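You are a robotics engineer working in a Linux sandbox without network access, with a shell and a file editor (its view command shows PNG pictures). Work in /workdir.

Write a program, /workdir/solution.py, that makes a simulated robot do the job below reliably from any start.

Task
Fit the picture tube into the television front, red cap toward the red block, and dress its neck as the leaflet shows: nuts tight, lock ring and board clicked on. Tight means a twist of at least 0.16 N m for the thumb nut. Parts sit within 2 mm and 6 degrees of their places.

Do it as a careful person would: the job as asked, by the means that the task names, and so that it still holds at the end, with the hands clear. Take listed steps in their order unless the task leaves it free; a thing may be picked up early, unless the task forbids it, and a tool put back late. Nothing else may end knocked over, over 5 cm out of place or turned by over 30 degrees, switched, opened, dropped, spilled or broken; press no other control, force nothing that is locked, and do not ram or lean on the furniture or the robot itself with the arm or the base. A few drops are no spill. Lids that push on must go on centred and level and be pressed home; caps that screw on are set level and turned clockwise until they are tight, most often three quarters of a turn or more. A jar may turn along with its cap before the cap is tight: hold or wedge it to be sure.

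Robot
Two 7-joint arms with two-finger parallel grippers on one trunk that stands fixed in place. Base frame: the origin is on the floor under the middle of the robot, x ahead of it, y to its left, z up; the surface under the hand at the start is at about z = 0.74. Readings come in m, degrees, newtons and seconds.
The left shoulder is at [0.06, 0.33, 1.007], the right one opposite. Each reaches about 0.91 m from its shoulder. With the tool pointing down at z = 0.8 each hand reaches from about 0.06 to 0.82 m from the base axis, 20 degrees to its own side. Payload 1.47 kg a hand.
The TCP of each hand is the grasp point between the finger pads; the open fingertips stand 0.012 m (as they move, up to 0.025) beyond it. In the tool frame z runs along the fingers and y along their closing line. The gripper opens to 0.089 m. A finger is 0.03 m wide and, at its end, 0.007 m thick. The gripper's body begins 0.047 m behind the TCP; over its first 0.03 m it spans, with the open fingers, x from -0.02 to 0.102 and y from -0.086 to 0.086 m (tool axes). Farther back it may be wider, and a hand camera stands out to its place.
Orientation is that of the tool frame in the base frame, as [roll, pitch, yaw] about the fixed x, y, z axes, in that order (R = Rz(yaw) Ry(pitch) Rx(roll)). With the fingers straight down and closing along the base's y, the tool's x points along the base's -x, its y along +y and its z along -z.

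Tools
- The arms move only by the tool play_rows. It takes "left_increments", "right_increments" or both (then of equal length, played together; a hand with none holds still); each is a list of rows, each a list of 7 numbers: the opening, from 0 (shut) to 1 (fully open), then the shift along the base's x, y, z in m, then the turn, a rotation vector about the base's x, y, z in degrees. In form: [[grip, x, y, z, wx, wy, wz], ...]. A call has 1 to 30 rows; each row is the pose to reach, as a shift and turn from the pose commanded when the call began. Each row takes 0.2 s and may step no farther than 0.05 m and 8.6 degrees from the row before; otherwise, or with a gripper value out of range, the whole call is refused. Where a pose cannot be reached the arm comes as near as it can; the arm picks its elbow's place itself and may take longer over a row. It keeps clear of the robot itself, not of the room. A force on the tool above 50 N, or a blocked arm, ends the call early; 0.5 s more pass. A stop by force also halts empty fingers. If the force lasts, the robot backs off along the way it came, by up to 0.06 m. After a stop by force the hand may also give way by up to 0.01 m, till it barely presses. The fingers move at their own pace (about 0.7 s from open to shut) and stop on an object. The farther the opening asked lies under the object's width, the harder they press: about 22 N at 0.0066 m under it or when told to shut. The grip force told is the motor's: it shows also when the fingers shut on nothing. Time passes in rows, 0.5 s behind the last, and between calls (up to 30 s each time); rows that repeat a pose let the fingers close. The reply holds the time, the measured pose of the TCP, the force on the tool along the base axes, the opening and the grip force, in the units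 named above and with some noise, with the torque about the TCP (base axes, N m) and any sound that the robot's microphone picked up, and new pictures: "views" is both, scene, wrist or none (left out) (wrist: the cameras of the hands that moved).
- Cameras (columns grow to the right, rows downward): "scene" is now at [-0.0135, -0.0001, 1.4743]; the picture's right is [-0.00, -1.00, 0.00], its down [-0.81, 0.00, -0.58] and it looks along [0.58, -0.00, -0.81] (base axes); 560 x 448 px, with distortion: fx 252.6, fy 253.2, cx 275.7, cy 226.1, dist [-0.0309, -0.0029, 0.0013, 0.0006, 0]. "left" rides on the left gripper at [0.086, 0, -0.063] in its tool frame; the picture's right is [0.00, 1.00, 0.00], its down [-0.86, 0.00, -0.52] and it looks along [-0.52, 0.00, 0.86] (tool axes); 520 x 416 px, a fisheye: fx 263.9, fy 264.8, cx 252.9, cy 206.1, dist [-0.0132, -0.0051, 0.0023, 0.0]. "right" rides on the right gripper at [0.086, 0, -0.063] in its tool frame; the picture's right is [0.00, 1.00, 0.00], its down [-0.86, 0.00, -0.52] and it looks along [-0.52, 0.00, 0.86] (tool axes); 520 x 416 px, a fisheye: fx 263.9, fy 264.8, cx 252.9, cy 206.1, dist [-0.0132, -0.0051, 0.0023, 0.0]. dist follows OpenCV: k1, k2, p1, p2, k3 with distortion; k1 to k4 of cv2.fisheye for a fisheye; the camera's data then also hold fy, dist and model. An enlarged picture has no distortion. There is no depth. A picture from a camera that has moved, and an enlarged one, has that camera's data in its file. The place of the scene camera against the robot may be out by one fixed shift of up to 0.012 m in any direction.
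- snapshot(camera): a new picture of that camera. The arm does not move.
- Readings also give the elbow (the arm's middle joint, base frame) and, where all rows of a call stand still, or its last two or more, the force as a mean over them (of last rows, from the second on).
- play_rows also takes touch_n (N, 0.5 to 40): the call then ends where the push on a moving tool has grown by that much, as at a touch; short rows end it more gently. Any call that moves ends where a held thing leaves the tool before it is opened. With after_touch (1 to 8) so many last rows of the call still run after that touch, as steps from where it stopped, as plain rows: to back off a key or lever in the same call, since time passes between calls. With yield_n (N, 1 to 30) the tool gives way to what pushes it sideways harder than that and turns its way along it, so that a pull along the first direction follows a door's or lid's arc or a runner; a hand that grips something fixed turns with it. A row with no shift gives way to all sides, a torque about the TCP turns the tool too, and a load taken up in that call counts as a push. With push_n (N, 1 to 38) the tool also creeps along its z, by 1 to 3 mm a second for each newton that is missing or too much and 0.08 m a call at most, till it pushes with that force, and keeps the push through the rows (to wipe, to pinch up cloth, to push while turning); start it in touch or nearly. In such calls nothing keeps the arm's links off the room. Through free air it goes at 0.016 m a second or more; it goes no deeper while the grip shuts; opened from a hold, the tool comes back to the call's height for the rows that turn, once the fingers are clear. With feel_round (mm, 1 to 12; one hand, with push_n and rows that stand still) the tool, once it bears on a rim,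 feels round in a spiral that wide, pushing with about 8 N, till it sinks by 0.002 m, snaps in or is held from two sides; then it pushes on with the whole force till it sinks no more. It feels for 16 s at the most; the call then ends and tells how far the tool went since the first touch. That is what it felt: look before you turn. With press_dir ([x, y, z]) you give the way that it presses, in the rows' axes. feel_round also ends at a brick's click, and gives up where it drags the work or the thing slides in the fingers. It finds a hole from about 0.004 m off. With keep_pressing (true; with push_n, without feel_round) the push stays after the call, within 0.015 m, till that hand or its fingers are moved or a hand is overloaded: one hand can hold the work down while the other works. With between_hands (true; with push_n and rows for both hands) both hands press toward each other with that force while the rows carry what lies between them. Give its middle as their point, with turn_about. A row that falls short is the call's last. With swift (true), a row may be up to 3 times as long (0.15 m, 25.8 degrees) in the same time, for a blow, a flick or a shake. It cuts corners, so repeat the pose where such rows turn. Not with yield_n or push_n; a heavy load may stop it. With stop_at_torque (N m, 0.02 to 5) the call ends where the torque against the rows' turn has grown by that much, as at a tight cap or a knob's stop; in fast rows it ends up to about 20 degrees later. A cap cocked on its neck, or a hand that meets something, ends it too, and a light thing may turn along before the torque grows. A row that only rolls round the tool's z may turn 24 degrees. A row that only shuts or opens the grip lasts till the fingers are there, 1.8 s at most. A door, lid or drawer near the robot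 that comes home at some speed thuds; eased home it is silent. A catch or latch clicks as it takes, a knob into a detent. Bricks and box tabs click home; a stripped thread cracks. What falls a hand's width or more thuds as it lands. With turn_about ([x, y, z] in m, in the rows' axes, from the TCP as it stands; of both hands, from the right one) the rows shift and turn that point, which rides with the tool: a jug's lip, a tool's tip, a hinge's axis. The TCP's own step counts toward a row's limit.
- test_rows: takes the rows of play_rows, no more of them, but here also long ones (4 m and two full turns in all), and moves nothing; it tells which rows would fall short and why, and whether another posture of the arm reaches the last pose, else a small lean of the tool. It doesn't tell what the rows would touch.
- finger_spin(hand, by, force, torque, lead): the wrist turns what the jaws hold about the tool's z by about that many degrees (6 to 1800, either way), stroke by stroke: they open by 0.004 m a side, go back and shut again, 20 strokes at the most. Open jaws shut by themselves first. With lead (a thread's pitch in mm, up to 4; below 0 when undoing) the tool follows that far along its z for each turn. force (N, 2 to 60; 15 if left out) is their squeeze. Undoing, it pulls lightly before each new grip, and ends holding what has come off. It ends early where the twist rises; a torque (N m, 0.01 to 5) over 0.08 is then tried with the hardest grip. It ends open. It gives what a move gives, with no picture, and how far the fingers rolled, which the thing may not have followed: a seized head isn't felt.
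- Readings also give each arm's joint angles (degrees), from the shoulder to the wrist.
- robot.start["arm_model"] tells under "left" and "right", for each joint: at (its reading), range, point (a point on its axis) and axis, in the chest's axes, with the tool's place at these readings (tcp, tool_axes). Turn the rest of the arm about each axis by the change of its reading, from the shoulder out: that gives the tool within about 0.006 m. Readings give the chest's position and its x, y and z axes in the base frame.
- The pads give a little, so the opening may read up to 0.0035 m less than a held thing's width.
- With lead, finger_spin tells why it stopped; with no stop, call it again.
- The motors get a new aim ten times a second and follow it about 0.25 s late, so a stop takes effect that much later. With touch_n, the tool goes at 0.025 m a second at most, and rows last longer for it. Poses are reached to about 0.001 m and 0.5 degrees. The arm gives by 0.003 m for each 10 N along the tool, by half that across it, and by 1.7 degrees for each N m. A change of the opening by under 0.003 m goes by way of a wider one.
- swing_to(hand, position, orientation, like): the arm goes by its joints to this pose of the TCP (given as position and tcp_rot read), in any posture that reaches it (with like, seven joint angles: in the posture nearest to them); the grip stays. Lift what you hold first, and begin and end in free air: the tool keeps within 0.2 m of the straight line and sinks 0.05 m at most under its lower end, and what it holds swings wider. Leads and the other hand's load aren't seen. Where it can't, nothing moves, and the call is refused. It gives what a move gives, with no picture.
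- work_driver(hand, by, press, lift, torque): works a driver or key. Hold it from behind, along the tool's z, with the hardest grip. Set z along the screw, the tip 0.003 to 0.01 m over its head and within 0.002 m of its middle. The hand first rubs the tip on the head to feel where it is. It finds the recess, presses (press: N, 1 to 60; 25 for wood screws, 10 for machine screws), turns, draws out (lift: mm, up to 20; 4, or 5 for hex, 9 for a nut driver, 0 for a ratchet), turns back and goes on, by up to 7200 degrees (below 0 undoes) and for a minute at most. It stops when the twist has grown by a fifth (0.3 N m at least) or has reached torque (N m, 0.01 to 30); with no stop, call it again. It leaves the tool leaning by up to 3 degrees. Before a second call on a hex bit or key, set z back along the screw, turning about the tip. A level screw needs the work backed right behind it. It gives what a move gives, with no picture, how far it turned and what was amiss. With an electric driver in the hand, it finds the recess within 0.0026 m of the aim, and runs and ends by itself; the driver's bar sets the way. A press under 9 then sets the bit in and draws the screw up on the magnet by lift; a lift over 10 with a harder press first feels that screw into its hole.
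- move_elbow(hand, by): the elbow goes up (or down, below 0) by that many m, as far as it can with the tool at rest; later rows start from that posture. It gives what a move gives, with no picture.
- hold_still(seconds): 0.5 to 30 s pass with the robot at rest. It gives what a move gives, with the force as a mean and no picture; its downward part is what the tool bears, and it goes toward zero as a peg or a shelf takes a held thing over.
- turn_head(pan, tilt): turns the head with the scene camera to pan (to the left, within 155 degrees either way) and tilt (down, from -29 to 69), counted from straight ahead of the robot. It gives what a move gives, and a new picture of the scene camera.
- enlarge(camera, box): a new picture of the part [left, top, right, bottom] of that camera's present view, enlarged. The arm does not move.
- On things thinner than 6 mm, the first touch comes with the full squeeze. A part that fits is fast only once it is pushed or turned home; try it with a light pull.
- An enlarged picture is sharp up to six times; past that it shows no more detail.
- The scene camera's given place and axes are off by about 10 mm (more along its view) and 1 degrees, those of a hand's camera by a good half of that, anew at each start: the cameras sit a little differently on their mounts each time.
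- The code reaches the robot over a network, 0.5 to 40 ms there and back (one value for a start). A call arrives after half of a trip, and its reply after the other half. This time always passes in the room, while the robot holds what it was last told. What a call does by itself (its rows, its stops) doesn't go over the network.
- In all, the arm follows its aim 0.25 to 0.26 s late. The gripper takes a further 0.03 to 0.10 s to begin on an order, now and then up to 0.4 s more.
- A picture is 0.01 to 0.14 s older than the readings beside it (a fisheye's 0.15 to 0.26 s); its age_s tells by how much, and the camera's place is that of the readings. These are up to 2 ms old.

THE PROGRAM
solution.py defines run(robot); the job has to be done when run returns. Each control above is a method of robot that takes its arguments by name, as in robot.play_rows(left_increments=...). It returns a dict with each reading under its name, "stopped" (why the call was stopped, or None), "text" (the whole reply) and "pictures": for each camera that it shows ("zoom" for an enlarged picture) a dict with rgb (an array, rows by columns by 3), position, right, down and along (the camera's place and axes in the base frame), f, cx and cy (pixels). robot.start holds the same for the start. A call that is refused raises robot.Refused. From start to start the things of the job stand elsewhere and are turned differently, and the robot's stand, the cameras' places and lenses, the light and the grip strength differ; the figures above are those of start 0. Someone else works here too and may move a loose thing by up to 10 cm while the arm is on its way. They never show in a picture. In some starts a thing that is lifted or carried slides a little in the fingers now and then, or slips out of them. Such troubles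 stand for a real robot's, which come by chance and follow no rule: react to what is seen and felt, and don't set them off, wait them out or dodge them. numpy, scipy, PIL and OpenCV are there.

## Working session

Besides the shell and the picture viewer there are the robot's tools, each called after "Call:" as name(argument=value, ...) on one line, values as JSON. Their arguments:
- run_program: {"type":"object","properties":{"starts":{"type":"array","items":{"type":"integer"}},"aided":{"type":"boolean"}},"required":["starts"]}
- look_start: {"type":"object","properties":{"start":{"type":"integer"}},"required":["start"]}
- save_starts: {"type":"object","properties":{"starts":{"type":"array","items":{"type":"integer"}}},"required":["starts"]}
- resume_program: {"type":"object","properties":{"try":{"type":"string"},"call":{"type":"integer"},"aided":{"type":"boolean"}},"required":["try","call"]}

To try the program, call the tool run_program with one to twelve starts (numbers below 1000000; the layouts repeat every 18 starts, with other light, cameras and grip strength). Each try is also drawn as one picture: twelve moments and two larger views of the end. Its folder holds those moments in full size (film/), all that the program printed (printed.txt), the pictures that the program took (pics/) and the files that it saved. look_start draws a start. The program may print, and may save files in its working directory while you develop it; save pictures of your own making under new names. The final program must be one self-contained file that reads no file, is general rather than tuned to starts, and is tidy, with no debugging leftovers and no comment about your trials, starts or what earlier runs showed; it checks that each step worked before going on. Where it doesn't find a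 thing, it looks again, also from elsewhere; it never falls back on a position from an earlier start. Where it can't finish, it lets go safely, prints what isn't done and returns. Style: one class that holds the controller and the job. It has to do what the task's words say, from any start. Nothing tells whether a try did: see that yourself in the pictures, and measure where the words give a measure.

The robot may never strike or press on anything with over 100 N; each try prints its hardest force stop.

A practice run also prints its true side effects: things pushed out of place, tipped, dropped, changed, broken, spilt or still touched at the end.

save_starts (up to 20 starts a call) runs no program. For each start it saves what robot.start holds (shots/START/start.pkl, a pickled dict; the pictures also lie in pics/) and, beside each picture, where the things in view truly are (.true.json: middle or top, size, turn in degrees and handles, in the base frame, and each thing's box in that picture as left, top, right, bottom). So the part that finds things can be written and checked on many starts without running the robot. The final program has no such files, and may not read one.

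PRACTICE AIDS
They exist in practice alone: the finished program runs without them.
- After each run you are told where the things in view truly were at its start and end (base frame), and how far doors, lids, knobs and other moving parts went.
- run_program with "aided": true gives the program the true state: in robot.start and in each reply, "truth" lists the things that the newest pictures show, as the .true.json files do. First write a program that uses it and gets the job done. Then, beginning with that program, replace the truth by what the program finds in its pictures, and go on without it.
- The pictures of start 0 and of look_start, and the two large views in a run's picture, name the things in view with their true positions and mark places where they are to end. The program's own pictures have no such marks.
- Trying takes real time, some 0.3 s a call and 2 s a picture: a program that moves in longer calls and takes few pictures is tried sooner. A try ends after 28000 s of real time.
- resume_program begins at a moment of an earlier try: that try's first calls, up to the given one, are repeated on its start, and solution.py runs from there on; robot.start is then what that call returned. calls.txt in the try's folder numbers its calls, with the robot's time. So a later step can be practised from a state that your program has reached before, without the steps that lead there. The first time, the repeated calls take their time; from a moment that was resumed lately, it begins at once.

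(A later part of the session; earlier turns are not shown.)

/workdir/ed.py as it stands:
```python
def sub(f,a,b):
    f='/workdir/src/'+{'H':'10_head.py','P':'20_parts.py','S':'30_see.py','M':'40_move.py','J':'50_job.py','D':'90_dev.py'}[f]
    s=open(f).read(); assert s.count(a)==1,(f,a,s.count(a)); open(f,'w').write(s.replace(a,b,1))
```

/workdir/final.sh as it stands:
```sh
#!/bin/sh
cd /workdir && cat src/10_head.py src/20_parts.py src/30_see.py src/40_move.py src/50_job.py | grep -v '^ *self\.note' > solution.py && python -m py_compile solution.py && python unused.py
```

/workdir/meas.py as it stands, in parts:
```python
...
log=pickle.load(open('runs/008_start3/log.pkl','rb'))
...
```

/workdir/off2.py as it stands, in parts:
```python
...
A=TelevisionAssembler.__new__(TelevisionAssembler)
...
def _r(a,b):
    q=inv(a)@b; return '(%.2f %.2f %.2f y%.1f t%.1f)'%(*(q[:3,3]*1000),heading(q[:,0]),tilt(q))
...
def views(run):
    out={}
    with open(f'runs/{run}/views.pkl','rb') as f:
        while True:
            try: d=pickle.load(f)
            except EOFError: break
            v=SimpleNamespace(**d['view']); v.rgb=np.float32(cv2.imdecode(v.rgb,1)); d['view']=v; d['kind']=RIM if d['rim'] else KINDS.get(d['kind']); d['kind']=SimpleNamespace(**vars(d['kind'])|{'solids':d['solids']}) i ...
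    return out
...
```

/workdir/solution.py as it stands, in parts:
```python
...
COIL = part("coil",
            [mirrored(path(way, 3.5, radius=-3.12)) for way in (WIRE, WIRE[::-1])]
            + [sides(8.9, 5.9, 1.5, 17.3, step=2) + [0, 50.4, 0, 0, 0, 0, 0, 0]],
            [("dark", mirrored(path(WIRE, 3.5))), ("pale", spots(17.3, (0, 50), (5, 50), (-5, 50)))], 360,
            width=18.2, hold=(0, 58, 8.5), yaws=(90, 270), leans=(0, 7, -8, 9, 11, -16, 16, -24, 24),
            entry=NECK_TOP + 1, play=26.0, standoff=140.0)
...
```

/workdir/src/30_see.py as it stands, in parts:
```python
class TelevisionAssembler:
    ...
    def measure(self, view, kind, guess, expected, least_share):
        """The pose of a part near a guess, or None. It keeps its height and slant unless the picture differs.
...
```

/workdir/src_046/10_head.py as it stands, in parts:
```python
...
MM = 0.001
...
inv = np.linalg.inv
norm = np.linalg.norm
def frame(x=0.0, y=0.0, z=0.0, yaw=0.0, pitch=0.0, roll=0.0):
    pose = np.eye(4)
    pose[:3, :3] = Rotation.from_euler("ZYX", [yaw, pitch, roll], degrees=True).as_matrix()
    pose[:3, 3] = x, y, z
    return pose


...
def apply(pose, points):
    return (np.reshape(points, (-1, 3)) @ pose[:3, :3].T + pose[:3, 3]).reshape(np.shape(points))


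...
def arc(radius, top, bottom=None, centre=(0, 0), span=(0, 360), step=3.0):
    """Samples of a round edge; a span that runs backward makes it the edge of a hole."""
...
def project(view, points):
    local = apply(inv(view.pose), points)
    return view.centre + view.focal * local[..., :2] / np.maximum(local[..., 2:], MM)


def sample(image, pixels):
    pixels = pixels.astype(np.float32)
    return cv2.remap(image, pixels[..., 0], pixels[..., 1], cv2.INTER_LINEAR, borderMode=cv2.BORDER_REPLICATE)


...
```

View /workdir/pics/m.png

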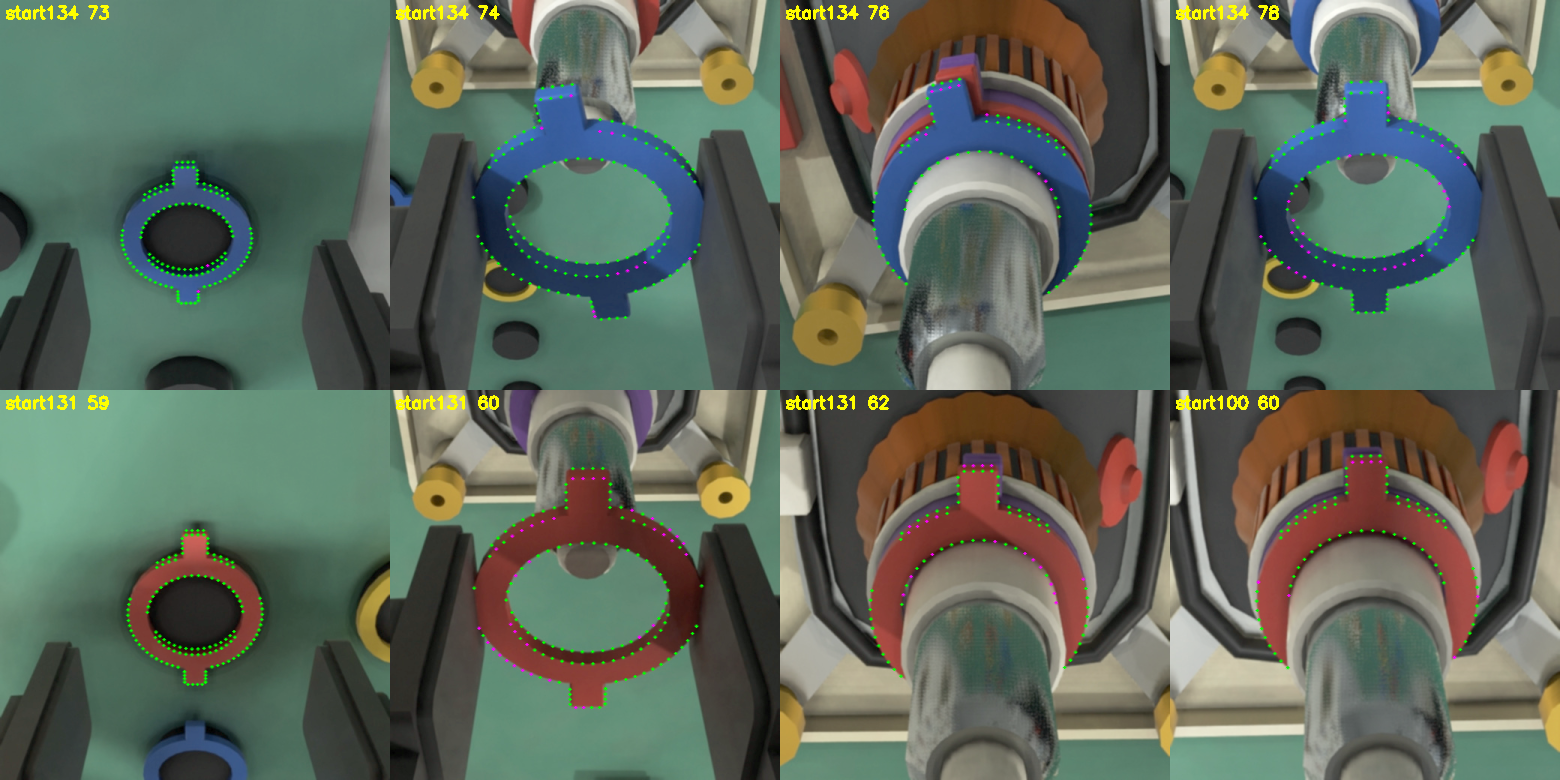

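```bash
cd /workdir && cat > e.py <<'EOF'
from ed import sub
sub('S','''        needed = max(kept_share + 0.03, 0.8 if kind.rest and kind.solids else 0.0)
        pose, share = (free, free_share) if differs and free_share > needed else (kept, kept_share)
''','''        needed = max(kept_share + (0.03 if differs else 0.1), 0.8 if kind.rest and kind.solids else 0.0)
        pose, share = (free, free_share) if free_share > needed else (kept, kept_share)
''')
sub('S','''        """The outlines of tube, coil and board fit in several ways; cap, clip and traces tell which is right."""
''','''        """The outlines of some parts fit in several ways; cap, clip, traces or tab tell which is right."""
''')
sub('S','''key=lambda way: clue(view, way))
        return pose
''','''key=lambda way: clue(view, way))
        turn = self.overhang(view, pose) if kind.symmetry == 180 else 0.0
        return pose @ frame(yaw=turn) if abs(turn) > 3 else pose

    @staticmethod
    def overhang(view, pose):
        """How far (degrees) the colour of a ring's near tab stands out beside a pose, which may follow its twin below."""
        facing = pose @ frame(yaw=180 * (apply(inv(pose), view.pose[:3, 3])[0] < 0))
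        eye, across = apply(inv(facing), view.pose[:3, 3]), arc(25, 3, span=(-34, 34), step=0.25)[:, :3]
        tone = np.log(sample(view.rgb, project(view, apply(facing, across[None] * MM)))[0] + 10)
        hue = tone - tone[:, 1:2]
        other = np.r_[-14, across[norm(hue - hue[len(hue) // 2], axis=1) > 0.3, 1], 14]
        walls = 6 * eye[1] / eye[2]
        right, left = other[other < 0].max() + 3.5 - min(0, walls), other[other > 0].min() - 3.5 - max(0, walls)
        return np.degrees((min(0, right) + max(0, left)) / 25)
''')
sub('J','angle = room_to_turn = total = twist = excess = 0.0','angle = room_to_turn = total = twist = peak = excess = 0.0')
sub('J','            excess += max(0.0, twist - 0.18)\n','            peak, excess = max(peak, twist), excess + max(0.0, twist - 0.18)\n')
sub('J','tight at {twist:.2f} N m','tight at {peak:.2f} N m')
EOF
python e.py; cat > t49.py <<'EOF'
from off2 import *
from off2 import _r
import glob
A.note=lambda *a:None
n=[0,0,0]
for r in sorted(glob.glob('runs/0[234][0-9]_*/views.pkl')):
    if r[5:8]<'029': continue
    for d in views(r[5:-10]).values():
        if d.kind.name in('red ring','blue ring','purple ring') and d.view.opening<80:
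            o=A.overhang(d.view,d.pose); w=0 if d.held else 1 if d.kind.solids else 2; n[w]+=1
            if abs(o)>(3 if w==1 else 1.5): print(r[5:-10],d.n,d.kind.name,['held','neck','peg'][w],'%.1f'%o,_r(d.guess,d.pose))
print(n)
V=views('046_start143'); d=V[66]; print(_r(d.guess,A.measure(d.view,d.kind,d.guess,True,.5)))
EOF
python t49.py
```

```text
030_start100 64 red ring neck -3.3 (0.06 -0.08 0.00 y1.9 t0.0)
031_start14 52 purple ring peg -12.8 (6.95 0.57 2.61 y-66.4 t8.7)
031_start14 63 purple ring neck 4.2 (-1.67 1.02 0.00 y-3.1 t0.0)
031_start9 66 purple ring peg 3.4 (-8.13 -0.59 -21.38 y98.0 t22.6)
034_start129 59 red ring neck 5.9 (-0.38 0.26 0.00 y-6.4 t0.0)
034_start131 66 red ring neck -3.9 (-0.54 0.56 0.00 y0.9 t0.0)
034_start134 80 blue ring neck 4.4 (-0.42 -0.17 0.00 y0.6 t0.0)
046_start143 66 blue ring held -3.8 (-0.71 -0.15 0.00 y7.4 t0.0)
046_start143 68 blue ring neck -5.8 (0.56 -0.19 0.00 y-0.5 t0.0)
[190, 181, 185]
(0.32 0.03 0.76 y0.2 t1.6)
```

```bash
cd /workdir && cat runs/03[0-4]_*/log.txt runs/029_*/log.txt runs/046_*/log.txt | grep -B1 PLACED | grep " coil " | sed 's/.*kept//' | cut -c1-85; ./final.sh; rm -rf src_047; cp -r src src_047
```

```text
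 (-0.82 -0.06 0.00 y-0.4 t0.0) 0.81 free (0.02 0.16 0.47 y-0.0 t0.2) 0.87  @ 613.8 65
 (0.65 -1.26 0.00 y-0.1 t0.0) 0.64 free (0.02 0.04 0.41 y0.0 t0.4) 0.78  @ 448.9 52.6
 (0.09 -0.93 0.00 y-0.1 t0.0) 0.61 free (0.26 0.14 0.78 y0.1 t0.3) 0.81  @ 448.8 52.6
 (0.43 0.62 0.00 y-0.3 t0.0) 0.87 free (0.01 0.03 0.21 y0.0 t0.3) 0.90  @ 465.9 14.0 
 (-0.07 0.32 0.00 y-0.4 t0.0) 0.84 free (0.01 0.08 0.27 y0.0 t0.2) 0.84  @ 516.2 174.
 (-0.30 -0.72 0.00 y-0.4 t0.0) 0.64 free (-0.03 0.17 0.56 y0.0 t0.3) 0.82  @ 464.4 15
 (-0.16 -1.01 0.00 y-0.5 t0.0) 0.79 free (-0.00 0.01 0.21 y0.0 t0.4) 0.84  @ 462.5 16
 (-1.49 0.13 0.00 y-0.1 t0.0) 0.79 free (0.02 0.15 0.30 y-0.0 t0.2) 0.77  @ 566.1 66.
 (-1.48 0.05 0.00 y-0.1 t0.0) 0.80 free (0.26 0.22 0.64 y0.0 t0.1) 0.87  @ 566.0 66.7
 (-0.44 0.40 0.00 y-0.6 t0.0) 0.79 free (-0.02 0.25 0.59 y-0.0 t0.1) 0.85  @ 566.5 65
 (0.40 -1.02 0.00 y0.8 t0.0) 0.51 free (-0.08 0.29 1.16 y0.1 t0.4) 0.79 FREE @ 477.4 
 (0.54 -0.83 0.00 y0.7 t0.0) 0.60 free (-0.33 0.20 1.31 y-0.0 t0.4) 0.86 FREE @ 477.4
 (-0.65 0.78 0.00 y0.5 t0.0) 0.60 free (-0.09 0.37 1.01 y-0.1 t0.4) 0.82 FREE @ 479.8
 (-0.59 1.10 0.00 y0.3 t0.0) 0.68 free (-0.24 0.15 1.17 y-0.0 t0.4) 0.81 FREE @ 479.7
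 (0.48 0.24 0.00 y0.1 t0.0) 0.61 free (-0.13 0.45 1.24 y-0.0 t0.3) 0.83 FREE @ 478.6 
 (0.06 -0.59 0.00 y-0.3 t0.0) 0.59 free (-0.04 0.37 0.96 y-0.1 t0.4) 0.86 FREE @ 494.
 (1.07 0.70 0.00 y0.3 t0.0) 0.86 free (0.01 0.09 0.28 y0.0 t0.2) 0.85  @ 450.1 102.2 
 (1.04 0.46 0.00 y0.2 t0.0) 0.70 free (-0.07 0.27 0.73 y-0.0 t0.2) 0.87  @ 565.3 16.7
 (-0.37 -1.24 0.00 y-0.3 t0.0) 0.81 free (0.02 -0.11 -0.03 y-0.0 t0.5) 0.82  @ 513.0 
 (-0.22 -0.02 0.00 y-0.0 t0.0) 0.81 free (-0.01 0.06 0.15 y0.0 t0.2) 0.79  @ 466.0 13
 (0.59 -0.69 0.00 y-1.0 t0.0) 0.73 free (-0.00 0.07 0.24 y0.0 t0.3) 0.76  @ 513.8 172
 (0.14 -1.23 0.00 y0.6 t0.0) 0.85 free (-0.01 0.19 0.34 y-0.1 t0.3) 0.83  @ 514.8 166
 (-0.29 0.02 0.00 y0.1 t0.0) 0.74 free (-0.02 0.33 0.59 y-0.0 t0.3) 0.82  @ 515.7 66.
 (-0.08 -0.66 0.00 y-0.1 t0.0) 0.81 free (0.02 0.09 0.13 y0.1 t0.3) 0.81  @ 467.5 15.
 (-0.86 0.10 0.00 y0.4 t0.0) 0.80 free (-0.01 0.12 0.29 y-0.0 t0.2) 0.80  @ 464.5 167
 (-0.92 -0.32 0.00 y-0.9 t0.0) 0.79 free (-0.01 -0.10 -0.10 y0.0 t0.3) 0.78  @ 464.6 
 (-0.62 -1.36 0.00 y-0.2 t0.0) 0.79 free (0.02 0.07 0.23 y-0.0 t0.3) 0.79  @ 460.3 22
 (-0.56 -1.13 0.00 y-0.0 t0.0) 0.86 free (-0.08 0.10 0.26 y-0.1 t0.3) 0.85  @ 460.6 2
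 (0.50 -0.42 0.00 y0.7 t0.0) 0.74 free (-0.02 0.13 0.43 y-0.0 t0.4) 0.84  @ 510.4 74.
 (0.03 -0.46 0.00 y-0.2 t0.0) 0.74 free (-0.00 -0.03 0.06 y-0.0 t0.3) 0.78  @ 505.5 1
 (1.02 0.85 0.00 y-0.4 t0.0) 0.81 free (-0.00 0.08 0.26 y0.0 t0.3) 0.81  @ 493.8 60.0
 (0.06 0.56 0.00 y-0.3 t0.0) 0.82 free (0.00 -0.03 0.00 y-0.0 t0.1) 0.83  @ 448.2 100
 (0.05 0.30 0.00 y-0.5 t0.0) 0.78 free (0.04 0.18 0.48 y-0.0 t0.3) 0.84  @ 506.2 169.
 (-0.13 0.31 0.00 y0.0 t0.0) 0.81 free (-0.02 0.12 0.44 y-0.0 t0.3) 0.86  @ 447.6 53.
 (0.75 0.74 0.00 y-0.7 t0.0) 0.81 free (-0.02 -0.22 -0.32 y0.0 t0.3) 0.90  @ 565.4 13
 (1.04 -0.65 0.00 y-0.8 t0.0) 0.85 free (0.01 -0.04 0.00 y-0.0 t0.2) 0.80  @ 514.0 63
1590 lines, longest 125
```

```bash
cd /workdir && python -c "
from ed import sub
sub('P','(COIL, (0, 0, 34))','(COIL, (0, 0, 34.4))')" && ./final.sh; rm -rf src_047; cp -r src src_047; cp solution.py /tmp/final_047.py
```

```text
1590 lines, longest 125
```

Call:
run_program(starts=[147,148,149,150,151,152])

```text
start 147: the program ran to its end; ended at 1123 s after 522 calls; force stops 0; side effects: none; picture: runs/047_start147/film.png
truly, at the start (base frame, m): television front middle [0.465, 0.015, 0.764], turned -90.0 degrees; picture tube middle [0.485, 0.275, 0.839], turned -90.0 degrees; degaussing coil middle [0.567, -0.4, 0.755], turned 65.0 degrees; deflection yoke middle [0.535, -0.2, 0.781], turned -90.0 degrees; purple magnet ring middle [0.34, -0.24, 0.756], turned 0.0 degrees; purple magnet ring middle [0.415, -0.31, 0.756], turned 0.0 degrees; red magnet ring middle [0.415, -0.17, 0.756], turned 0.0 degrees; red magnet ring middle [0.34, -0.31, 0.756], turned 0.0 degrees; blue magnet ring middle [0.415, -0.38, 0.756], turned 0.0 degrees; blue magnet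 ring middle [0.34, -0.17, 0.756], turned 0.0 degrees; spacer ring middle [0.415, -0.24, 0.756], turned -90.0 degrees; thumb nut middle [0.34, 0.365, 0.757], turned -90.0 degrees; thumb nut middle [0.34, 0.305, 0.757], turned -90.0 degrees; thumb nut middle [0.34, 0.245, 0.757], turned -90.0 degrees; thumb nut middle [0.352, 0.183, 0.757], turned -63.0 degrees; lock ring middle [0.34, -0.38, 0.753], turned -90.0 degrees
truly, at the end (base frame, m): television front middle [0.466, 0.017, 0.764], turned -90.0 degrees; picture tube middle [0.466, 0.017, 0.843], turned -90.0 degrees; degaussing coil middle [0.468, 0.017, 0.789], turned -91.0 degrees; deflection yoke middle [0.466, 0.017, 0.859], turned -60.0 degrees; purple magnet ring middle [0.466, 0.017, 0.866], turned 90.0 degrees; purple magnet ring middle [0.466, 0.017, 0.869], turned 90.0 degrees; red magnet ring middle [0.465, 0.017, 0.872], turned 90.0 degrees; red magnet ring middle [0.465, 0.017, 0.875], turned 90.0 degrees; blue magnet ring middle [0.465, 0.017, 0.878], turned 90.0 degrees; blue magnet ring middle [0.466, 0.017, 0.881], turned 89.0 degrees; spacer ring middle [0.465, 0.017, 0.884], turned -69.0 degrees; thumb nut middle [0.399, -0.065, 0.783], turned 138.0 degrees; thumb nut middle [0.531, -0.066, 0.783], turned -126.0 degrees; thumb nut middle [0.4, 0.099, 0.783], turned -122.0 degrees; thumb nut middle [0.532, 0.098, 0.783], turned -60.0 degrees; lock ring middle [0.466, 0.017, 0.894], turned -28.0 degrees
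A thumb nut is tight at 0.22 N m.
A thumb nut is tight at 0.24 N m.
A thumb nut is tight at 0.36 N m.
A thumb nut is tight at 0.36 N m.
The television is assembled.

start 148: the program ran to its end; ended at 1190 s after 568 calls; force stops 0; side effects: none; picture: runs/047_start148/film.png
truly, at the start (base frame, m): television front middle [0.515, 0.173, 0.764], turned -90.0 degrees; picture tube middle [0.533, 0.433, 0.839], turned -90.0 degrees; degaussing coil middle [0.613, -0.197, 0.755], turned -123.0 degrees; deflection yoke middle [0.561, -0.057, 0.781], turned 45.0 degrees; purple magnet ring middle [0.391, -0.082, 0.756], turned 0.0 degrees; purple magnet ring middle [0.466, -0.152, 0.756], turned 0.0 degrees; red magnet ring middle [0.465, -0.012, 0.756], turned 0.0 degrees; red magnet ring middle [0.391, -0.152, 0.756], turned 0.0 degrees; blue magnet ring middle [0.466, -0.222, 0.756], turned 0.0 degrees; blue magnet ring middle [0.39, -0.012, 0.756], turned 0.0 degrees; spacer ring middle [0.466, -0.082, 0.756], turned -90.0 degrees; thumb nut middle [0.388, 0.523, 0.757], turned -90.0 degrees; thumb nut middle [0.388, 0.463, 0.757], turned -90.0 degrees; thumb nut middle [0.389, 0.403, 0.757], turned -90.0 degrees; thumb nut middle [0.389, 0.343, 0.757], turned -90.0 degrees; lock ring middle [0.391, -0.222, 0.753], turned -90.0 degrees
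truly, at the end (base frame, m): television front middle [0.515, 0.172, 0.764], turned -90.0 degrees; picture tube middle [0.515, 0.171, 0.843], turned -90.0 degrees; degaussing coil middle [0.517, 0.171, 0.789], turned -90.0 degrees; deflection yoke middle [0.516, 0.171, 0.859], turned 47.0 degrees; purple magnet ring middle [0.516, 0.17, 0.869], turned -90.0 degrees; purple magnet ring middle [0.515, 0.17, 0.866], turned -90.0 degrees; red magnet ring middle [0.516, 0.17, 0.875], turned -90.0 degrees; red magnet ring middle [0.516, 0.17, 0.872], turned -90.0 degrees; blue magnet ring middle [0.516, 0.17, 0.881], turned -90.0 degrees; blue magnet ring middle [0.516, 0.17, 0.878], turned -90.0 degrees; spacer ring middle [0.516, 0.17, 0.884], turned -32.0 degrees; thumb nut middle [0.449, 0.09, 0.783], turned 104.0 degrees; thumb nut middle [0.581, 0.09, 0.783], turned 173.0 degrees; thumb nut middle [0.449, 0.254, 0.783], turned -172.0 degrees; thumb nut middle [0.581, 0.254, 0.783], turned -125.0 degrees; lock ring middle [0.515, 0.171, 0.894], turned -58.0 degrees
A thumb nut is tight at 0.25 N m.
A thumb nut is tight at 0.26 N m.
A thumb nut is tight at 0.26 N m.
A thumb nut is tight at 0.33 N m.
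The television is assembled.

start 149: the program ran to its end; ended at 1154 s after 548 calls; force stops 0; side effects: none; picture: runs/047_start149/film.png
truly, at the start (base frame, m): television front middle [0.515, 0.165, 0.764], turned -90.0 degrees; picture tube middle [0.527, 0.407, 0.839], turned -76.0 degrees; degaussing coil middle [0.65, -0.23, 0.754], turned -117.0 degrees; deflection yoke middle [0.574, -0.015, 0.781], turned -54.0 degrees; purple magnet ring middle [0.39, -0.09, 0.756], turned 0.0 degrees; purple magnet ring middle [0.465, -0.16, 0.756], turned 0.0 degrees; red magnet ring middle [0.465, -0.02, 0.756], turned 0.0 degrees; red magnet ring middle [0.39, -0.16, 0.756], turned 0.0 degrees; blue magnet ring middle [0.465, -0.23, 0.756], turned 0.0 degrees; blue magnet ring middle [0.39, -0.02, 0.756], turned 0.0 degrees; spacer ring middle [0.465, -0.09, 0.756], turned -90.0 degrees; thumb nut middle [0.381, 0.505, 0.757], turned -68.0 degrees; thumb nut middle [0.39, 0.455, 0.757], turned -90.0 degrees; thumb nut middle [0.39, 0.395, 0.757], turned -90.0 degrees; thumb nut middle [0.39, 0.335, 0.757], turned -90.0 degrees; lock ring middle [0.39, -0.23, 0.753], turned -90.0 degrees
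truly, at the end (base frame, m): television front middle [0.513, 0.164, 0.764], turned -91.0 degrees; picture tube middle [0.512, 0.164, 0.843], turned -91.0 degrees; degaussing coil middle [0.515, 0.166, 0.789], turned -91.0 degrees; deflection yoke middle [0.513, 0.164, 0.859], turned -25.0 degrees; purple magnet ring middle [0.513, 0.164, 0.866], turned -91.0 degrees; purple magnet ring middle [0.513, 0.163, 0.869], turned -91.0 degrees; red magnet ring middle [0.513, 0.163, 0.875], turned -91.0 degrees; red magnet ring middle [0.513, 0.163, 0.872], turned -91.0 degrees; blue magnet ring middle [0.512, 0.164, 0.881], turned 89.0 degrees; blue magnet ring middle [0.513, 0.164, 0.878], turned -91.0 degrees; spacer ring middle [0.513, 0.164, 0.884], turned -67.0 degrees; thumb nut middle [0.445, 0.083, 0.783], turned 143.0 degrees; thumb nut middle [0.448, 0.247, 0.783], turned -155.0 degrees; thumb nut middle [0.577, 0.081, 0.783], turned 170.0 degrees; thumb nut middle [0.58, 0.245, 0.783], turned -98.0 degrees; lock ring middle [0.512, 0.164, 0.894], turned -68.0 degrees
A thumb nut is tight at 0.34 N m.
A thumb nut is tight at 0.34 N m.
A thumb nut is tight at 0.26 N m.
A thumb nut is tight at 0.29 N m.
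The television is assembled.

start 150: the program ran to its end; ended at 1320 s after 631 calls; force stops 0; side effects: none; picture: runs/047_start150/film.png
truly, at the start (base frame, m): television front middle [0.515, 0.065, 0.764], turned -90.0 degrees; picture tube middle [0.535, 0.325, 0.839], turned -90.0 degrees; degaussing coil middle [0.611, -0.32, 0.755], turned -13.0 degrees; deflection yoke middle [0.311, -0.056, 0.781], turned -117.0 degrees; purple magnet ring middle [0.39, -0.19, 0.756], turned 0.0 degrees; purple magnet ring middle [0.465, -0.26, 0.756], turned 0.0 degrees; red magnet ring middle [0.465, -0.12, 0.756], turned 0.0 degrees; red magnet ring middle [0.39, -0.26, 0.756], turned 0.0 degrees; blue magnet ring middle [0.465, -0.33, 0.756], turned 0.0 degrees; blue magnet ring middle [0.39, -0.12, 0.756], turned 0.0 degrees; spacer ring middle [0.465, -0.19, 0.756], turned -90.0 degrees; thumb nut middle [0.39, 0.415, 0.757], turned -90.0 degrees; thumb nut middle [0.4, 0.35, 0.757], turned -157.0 degrees; thumb nut middle [0.403, 0.301, 0.757], turned 156.0 degrees; thumb nut middle [0.383, 0.223, 0.757], turned -80.0 degrees; lock ring middle [0.39, -0.33, 0.753], turned -90.0 degrees
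truly, at the end (base frame, m): television front middle [0.515, 0.066, 0.764], turned -90.0 degrees; picture tube middle [0.515, 0.065, 0.843], turned -91.0 degrees; degaussing coil middle [0.518, 0.067, 0.789], turned -90.0 degrees; deflection yoke middle [0.515, 0.065, 0.859], turned -106.0 degrees; purple magnet ring middle [0.515, 0.066, 0.869], turned 89.0 degrees; purple magnet ring middle [0.516, 0.065, 0.866], turned 89.0 degrees; red magnet ring middle [0.515, 0.065, 0.872], turned 89.0 degrees; red magnet ring middle [0.515, 0.065, 0.875], turned 89.0 degrees; blue magnet ring middle [0.515, 0.065, 0.878], turned 91.0 degrees; blue magnet ring middle [0.515, 0.065, 0.881], turned 90.0 degrees; spacer ring middle [0.515, 0.065, 0.884], turned -67.0 degrees; thumb nut middle [0.45, 0.148, 0.783], turned -153.0 degrees; thumb nut middle [0.582, 0.147, 0.783], turned 145.0 degrees; thumb nut middle [0.448, -0.016, 0.783], turned 51.0 degrees; thumb nut middle [0.58, -0.017, 0.783], turned -128.0 degrees; lock ring middle [0.515, 0.065, 0.894], turned -59.0 degrees
A thumb nut is tight at 0.28 N m.
A thumb nut is tight at 0.26 N m.
A thumb nut is tight at 0.26 N m.
A thumb nut is tight at 0.24 N m.
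The television is assembled.

start 151: the program ran to its end; ended at 1113 s after 560 calls; force stops 0; side effects: none; picture: runs/047_start151/film.png
truly, at the start (base frame, m): television front middle [0.465, 0.015, 0.764], turned -90.0 degrees; picture tube middle [0.488, 0.29, 0.839], turned -175.0 degrees; degaussing coil middle [0.595, -0.313, 0.755], turned -84.0 degrees; deflection yoke middle [0.3, -0.072, 0.781], turned 29.0 degrees; purple magnet ring middle [0.34, -0.24, 0.756], turned 0.0 degrees; purple magnet ring middle [0.415, -0.31, 0.756], turned 0.0 degrees; red magnet ring middle [0.415, -0.17, 0.756], turned 0.0 degrees; red magnet ring middle [0.34, -0.31, 0.756], turned 0.0 degrees; blue magnet ring middle [0.415, -0.38, 0.756], turned 0.0 degrees; blue magnet ring middle [0.34, -0.17, 0.756], turned 0.0 degrees; spacer ring middle [0.415, -0.24, 0.756], turned -90.0 degrees; thumb nut middle [0.356, 0.38, 0.757], turned -27.0 degrees; thumb nut middle [0.339, 0.288, 0.757], turned -135.0 degrees; thumb nut middle [0.34, 0.245, 0.757], turned -90.0 degrees; thumb nut middle [0.34, 0.185, 0.757], turned -90.0 degrees; lock ring middle [0.34, -0.38, 0.753], turned -90.0 degrees
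truly, at the end (base frame, m): television front middle [0.463, 0.014, 0.764], turned -90.0 degrees; picture tube middle [0.462, 0.015, 0.843], turned -90.0 degrees; degaussing coil middle [0.464, 0.015, 0.789], turned -91.0 degrees; deflection yoke middle [0.462, 0.015, 0.859], turned 29.0 degrees; purple magnet ring middle [0.463, 0.015, 0.866], turned 89.0 degrees; purple magnet ring middle [0.462, 0.015, 0.869], turned 90.0 degrees; red magnet ring middle [0.462, 0.015, 0.872], turned 90.0 degrees; red magnet ring middle [0.463, 0.015, 0.875], turned 91.0 degrees; blue magnet ring middle [0.462, 0.016, 0.881], turned 90.0 degrees; blue magnet ring middle [0.462, 0.016, 0.878], turned 90.0 degrees; spacer ring middle [0.463, 0.015, 0.884], turned -60.0 degrees; thumb nut middle [0.397, 0.096, 0.783], turned -92.0 degrees; thumb nut middle [0.529, 0.096, 0.783], turned 169.0 degrees; thumb nut middle [0.396, -0.068, 0.783], turned -128.0 degrees; thumb nut middle [0.528, -0.068, 0.783], turned -124.0 degrees; lock ring middle [0.462, 0.015, 0.894], turned -20.0 degrees
A thumb nut is tight at 0.24 N m.
A thumb nut is tight at 0.32 N m.
A thumb nut is tight at 0.35 N m.
A thumb nut is tight at 0.26 N m.
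The television is assembled.

start 152: the program ran to its end; ended at 1299 s after 604 calls; force stops 0; side effects: none; picture: runs/047_start152/film.png
truly, at the start (base frame, m): television front middle [0.465, 0.166, 0.764], turned -90.0 degrees; picture tube middle [0.484, 0.426, 0.839], turned -90.0 degrees; degaussing coil middle [0.536, -0.114, 0.755], turned -9.0 degrees; deflection yoke middle [0.522, -0.314, 0.777], turned 128.0 degrees; purple magnet ring middle [0.34, -0.09, 0.756], turned 0.0 degrees; purple magnet ring middle [0.415, -0.16, 0.756], turned 0.0 degrees; red magnet ring middle [0.415, -0.02, 0.756], turned 0.0 degrees; red magnet ring middle [0.34, -0.16, 0.756], turned 0.0 degrees; blue magnet ring middle [0.416, -0.23, 0.756], turned 0.0 degrees; blue magnet ring middle [0.34, -0.02, 0.756], turned 0.0 degrees; spacer ring middle [0.415, -0.09, 0.756], turned -90.0 degrees; thumb nut middle [0.339, 0.515, 0.757], turned -90.0 degrees; thumb nut middle [0.351, 0.466, 0.757], turned -40.0 degrees; thumb nut middle [0.332, 0.408, 0.757], turned 76.0 degrees; thumb nut middle [0.339, 0.335, 0.757], turned -90.0 degrees; lock ring middle [0.328, -0.229, 0.753], turned -168.0 degrees
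truly, at the end (base frame, m): television front middle [0.464, 0.166, 0.764], turned -90.0 degrees; picture tube middle [0.464, 0.166, 0.843], turned -91.0 degrees; degaussing coil middle [0.466, 0.167, 0.789], turned -91.0 degrees; deflection yoke middle [0.464, 0.167, 0.859], turned 103.0 degrees; purple magnet ring middle [0.464, 0.167, 0.869], turned 90.0 degrees; purple magnet ring middle [0.464, 0.167, 0.866], turned 90.0 degrees; red magnet ring middle [0.464, 0.167, 0.875], turned 89.0 degrees; red magnet ring middle [0.465, 0.167, 0.872], turned 89.0 degrees; blue magnet ring middle [0.465, 0.166, 0.878], turned 89.0 degrees; blue magnet ring middle [0.464, 0.166, 0.881], turned 89.0 degrees; spacer ring middle [0.464, 0.167, 0.884], turned -68.0 degrees; thumb nut middle [0.398, 0.248, 0.783], turned 178.0 degrees; thumb nut middle [0.397, 0.084, 0.783], turned -93.0 degrees; thumb nut middle [0.529, 0.084, 0.783], turned 18.0 degrees; thumb nut middle [0.53, 0.248, 0.783], turned -126.0 degrees; lock ring middle [0.464, 0.166, 0.894], turned -138.0 degrees
A thumb nut is tight at 0.24 N m.
A thumb nut is tight at 0.27 N m.
A thumb nut is tight at 0.26 N m.
A thumb nut is tight at 0.25 N m.
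The television is assembled.
```

```bash
cd /workdir; ls runs/047_start147 runs/047_start147/film; ls runs/047_start147/pics | tail -4; head -3 runs/047_start147/calls.txt | cut -c1-200; cat mon.py; for r in runs/047_*; do echo $r $(grep turn_head $r/calls.txt | cut -c1-16 | tr '\n' '|'); done
```

```text
runs/047_start147:
calls.txt
film
film.png
pics
printed.txt
solution.py

runs/047_start147/film:
00_0s.png
01_39s.png
02_77s.png
03_121s.png
04_179s.png
05_253s.png
06_394s.png
07_544s.png
08_717s.png
09_844s.png
10_989s.png
11_1123s.png
571_zoom.json
571_zoom.png
572_zoom.json
572_zoom.png
1 6.5 s play_rows
2 7.8 s move_elbow
3 14.3 s play_rows
import sys,glob
from PIL import Image, ImageDraw
run,cols,size=sys.argv[1],int(sys.argv[2]),int(sys.argv[3]); ns=sys.argv[4:]
rows=(len(ns)+cols-1)//cols
W=Image.new('RGB',(size*cols,size*rows))
for k,n in enumerate(ns):
    im=Image.open(glob.glob(f'runs/{run}/pics/{int(n):03d}_*.png')[0]).convert('RGB'); s=size/max(im.size)
    im=im.resize((int(im.width*s),int(im.height*s)),Image.LANCZOS); ImageDraw.Draw(im).text((3,3),n,fill=(255,255,0))
    W.paste(im,((k%cols)*size,(k//cols)*size))
W.save('pics/m.png')
runs/047_start147 4 15.4 s turn_he|
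runs/047_start148 5 16.0 s turn_he|528 1112.3 s tur|
runs/047_start149 3 13.5 s turn_he|
runs/047_start150 3 13.9 s turn_he|47 102.9 s turn_|
runs/047_start151 3 14.1 s turn_he|
runs/047_start152 4 14.7 s turn_he|47 103.4 s turn_|
```

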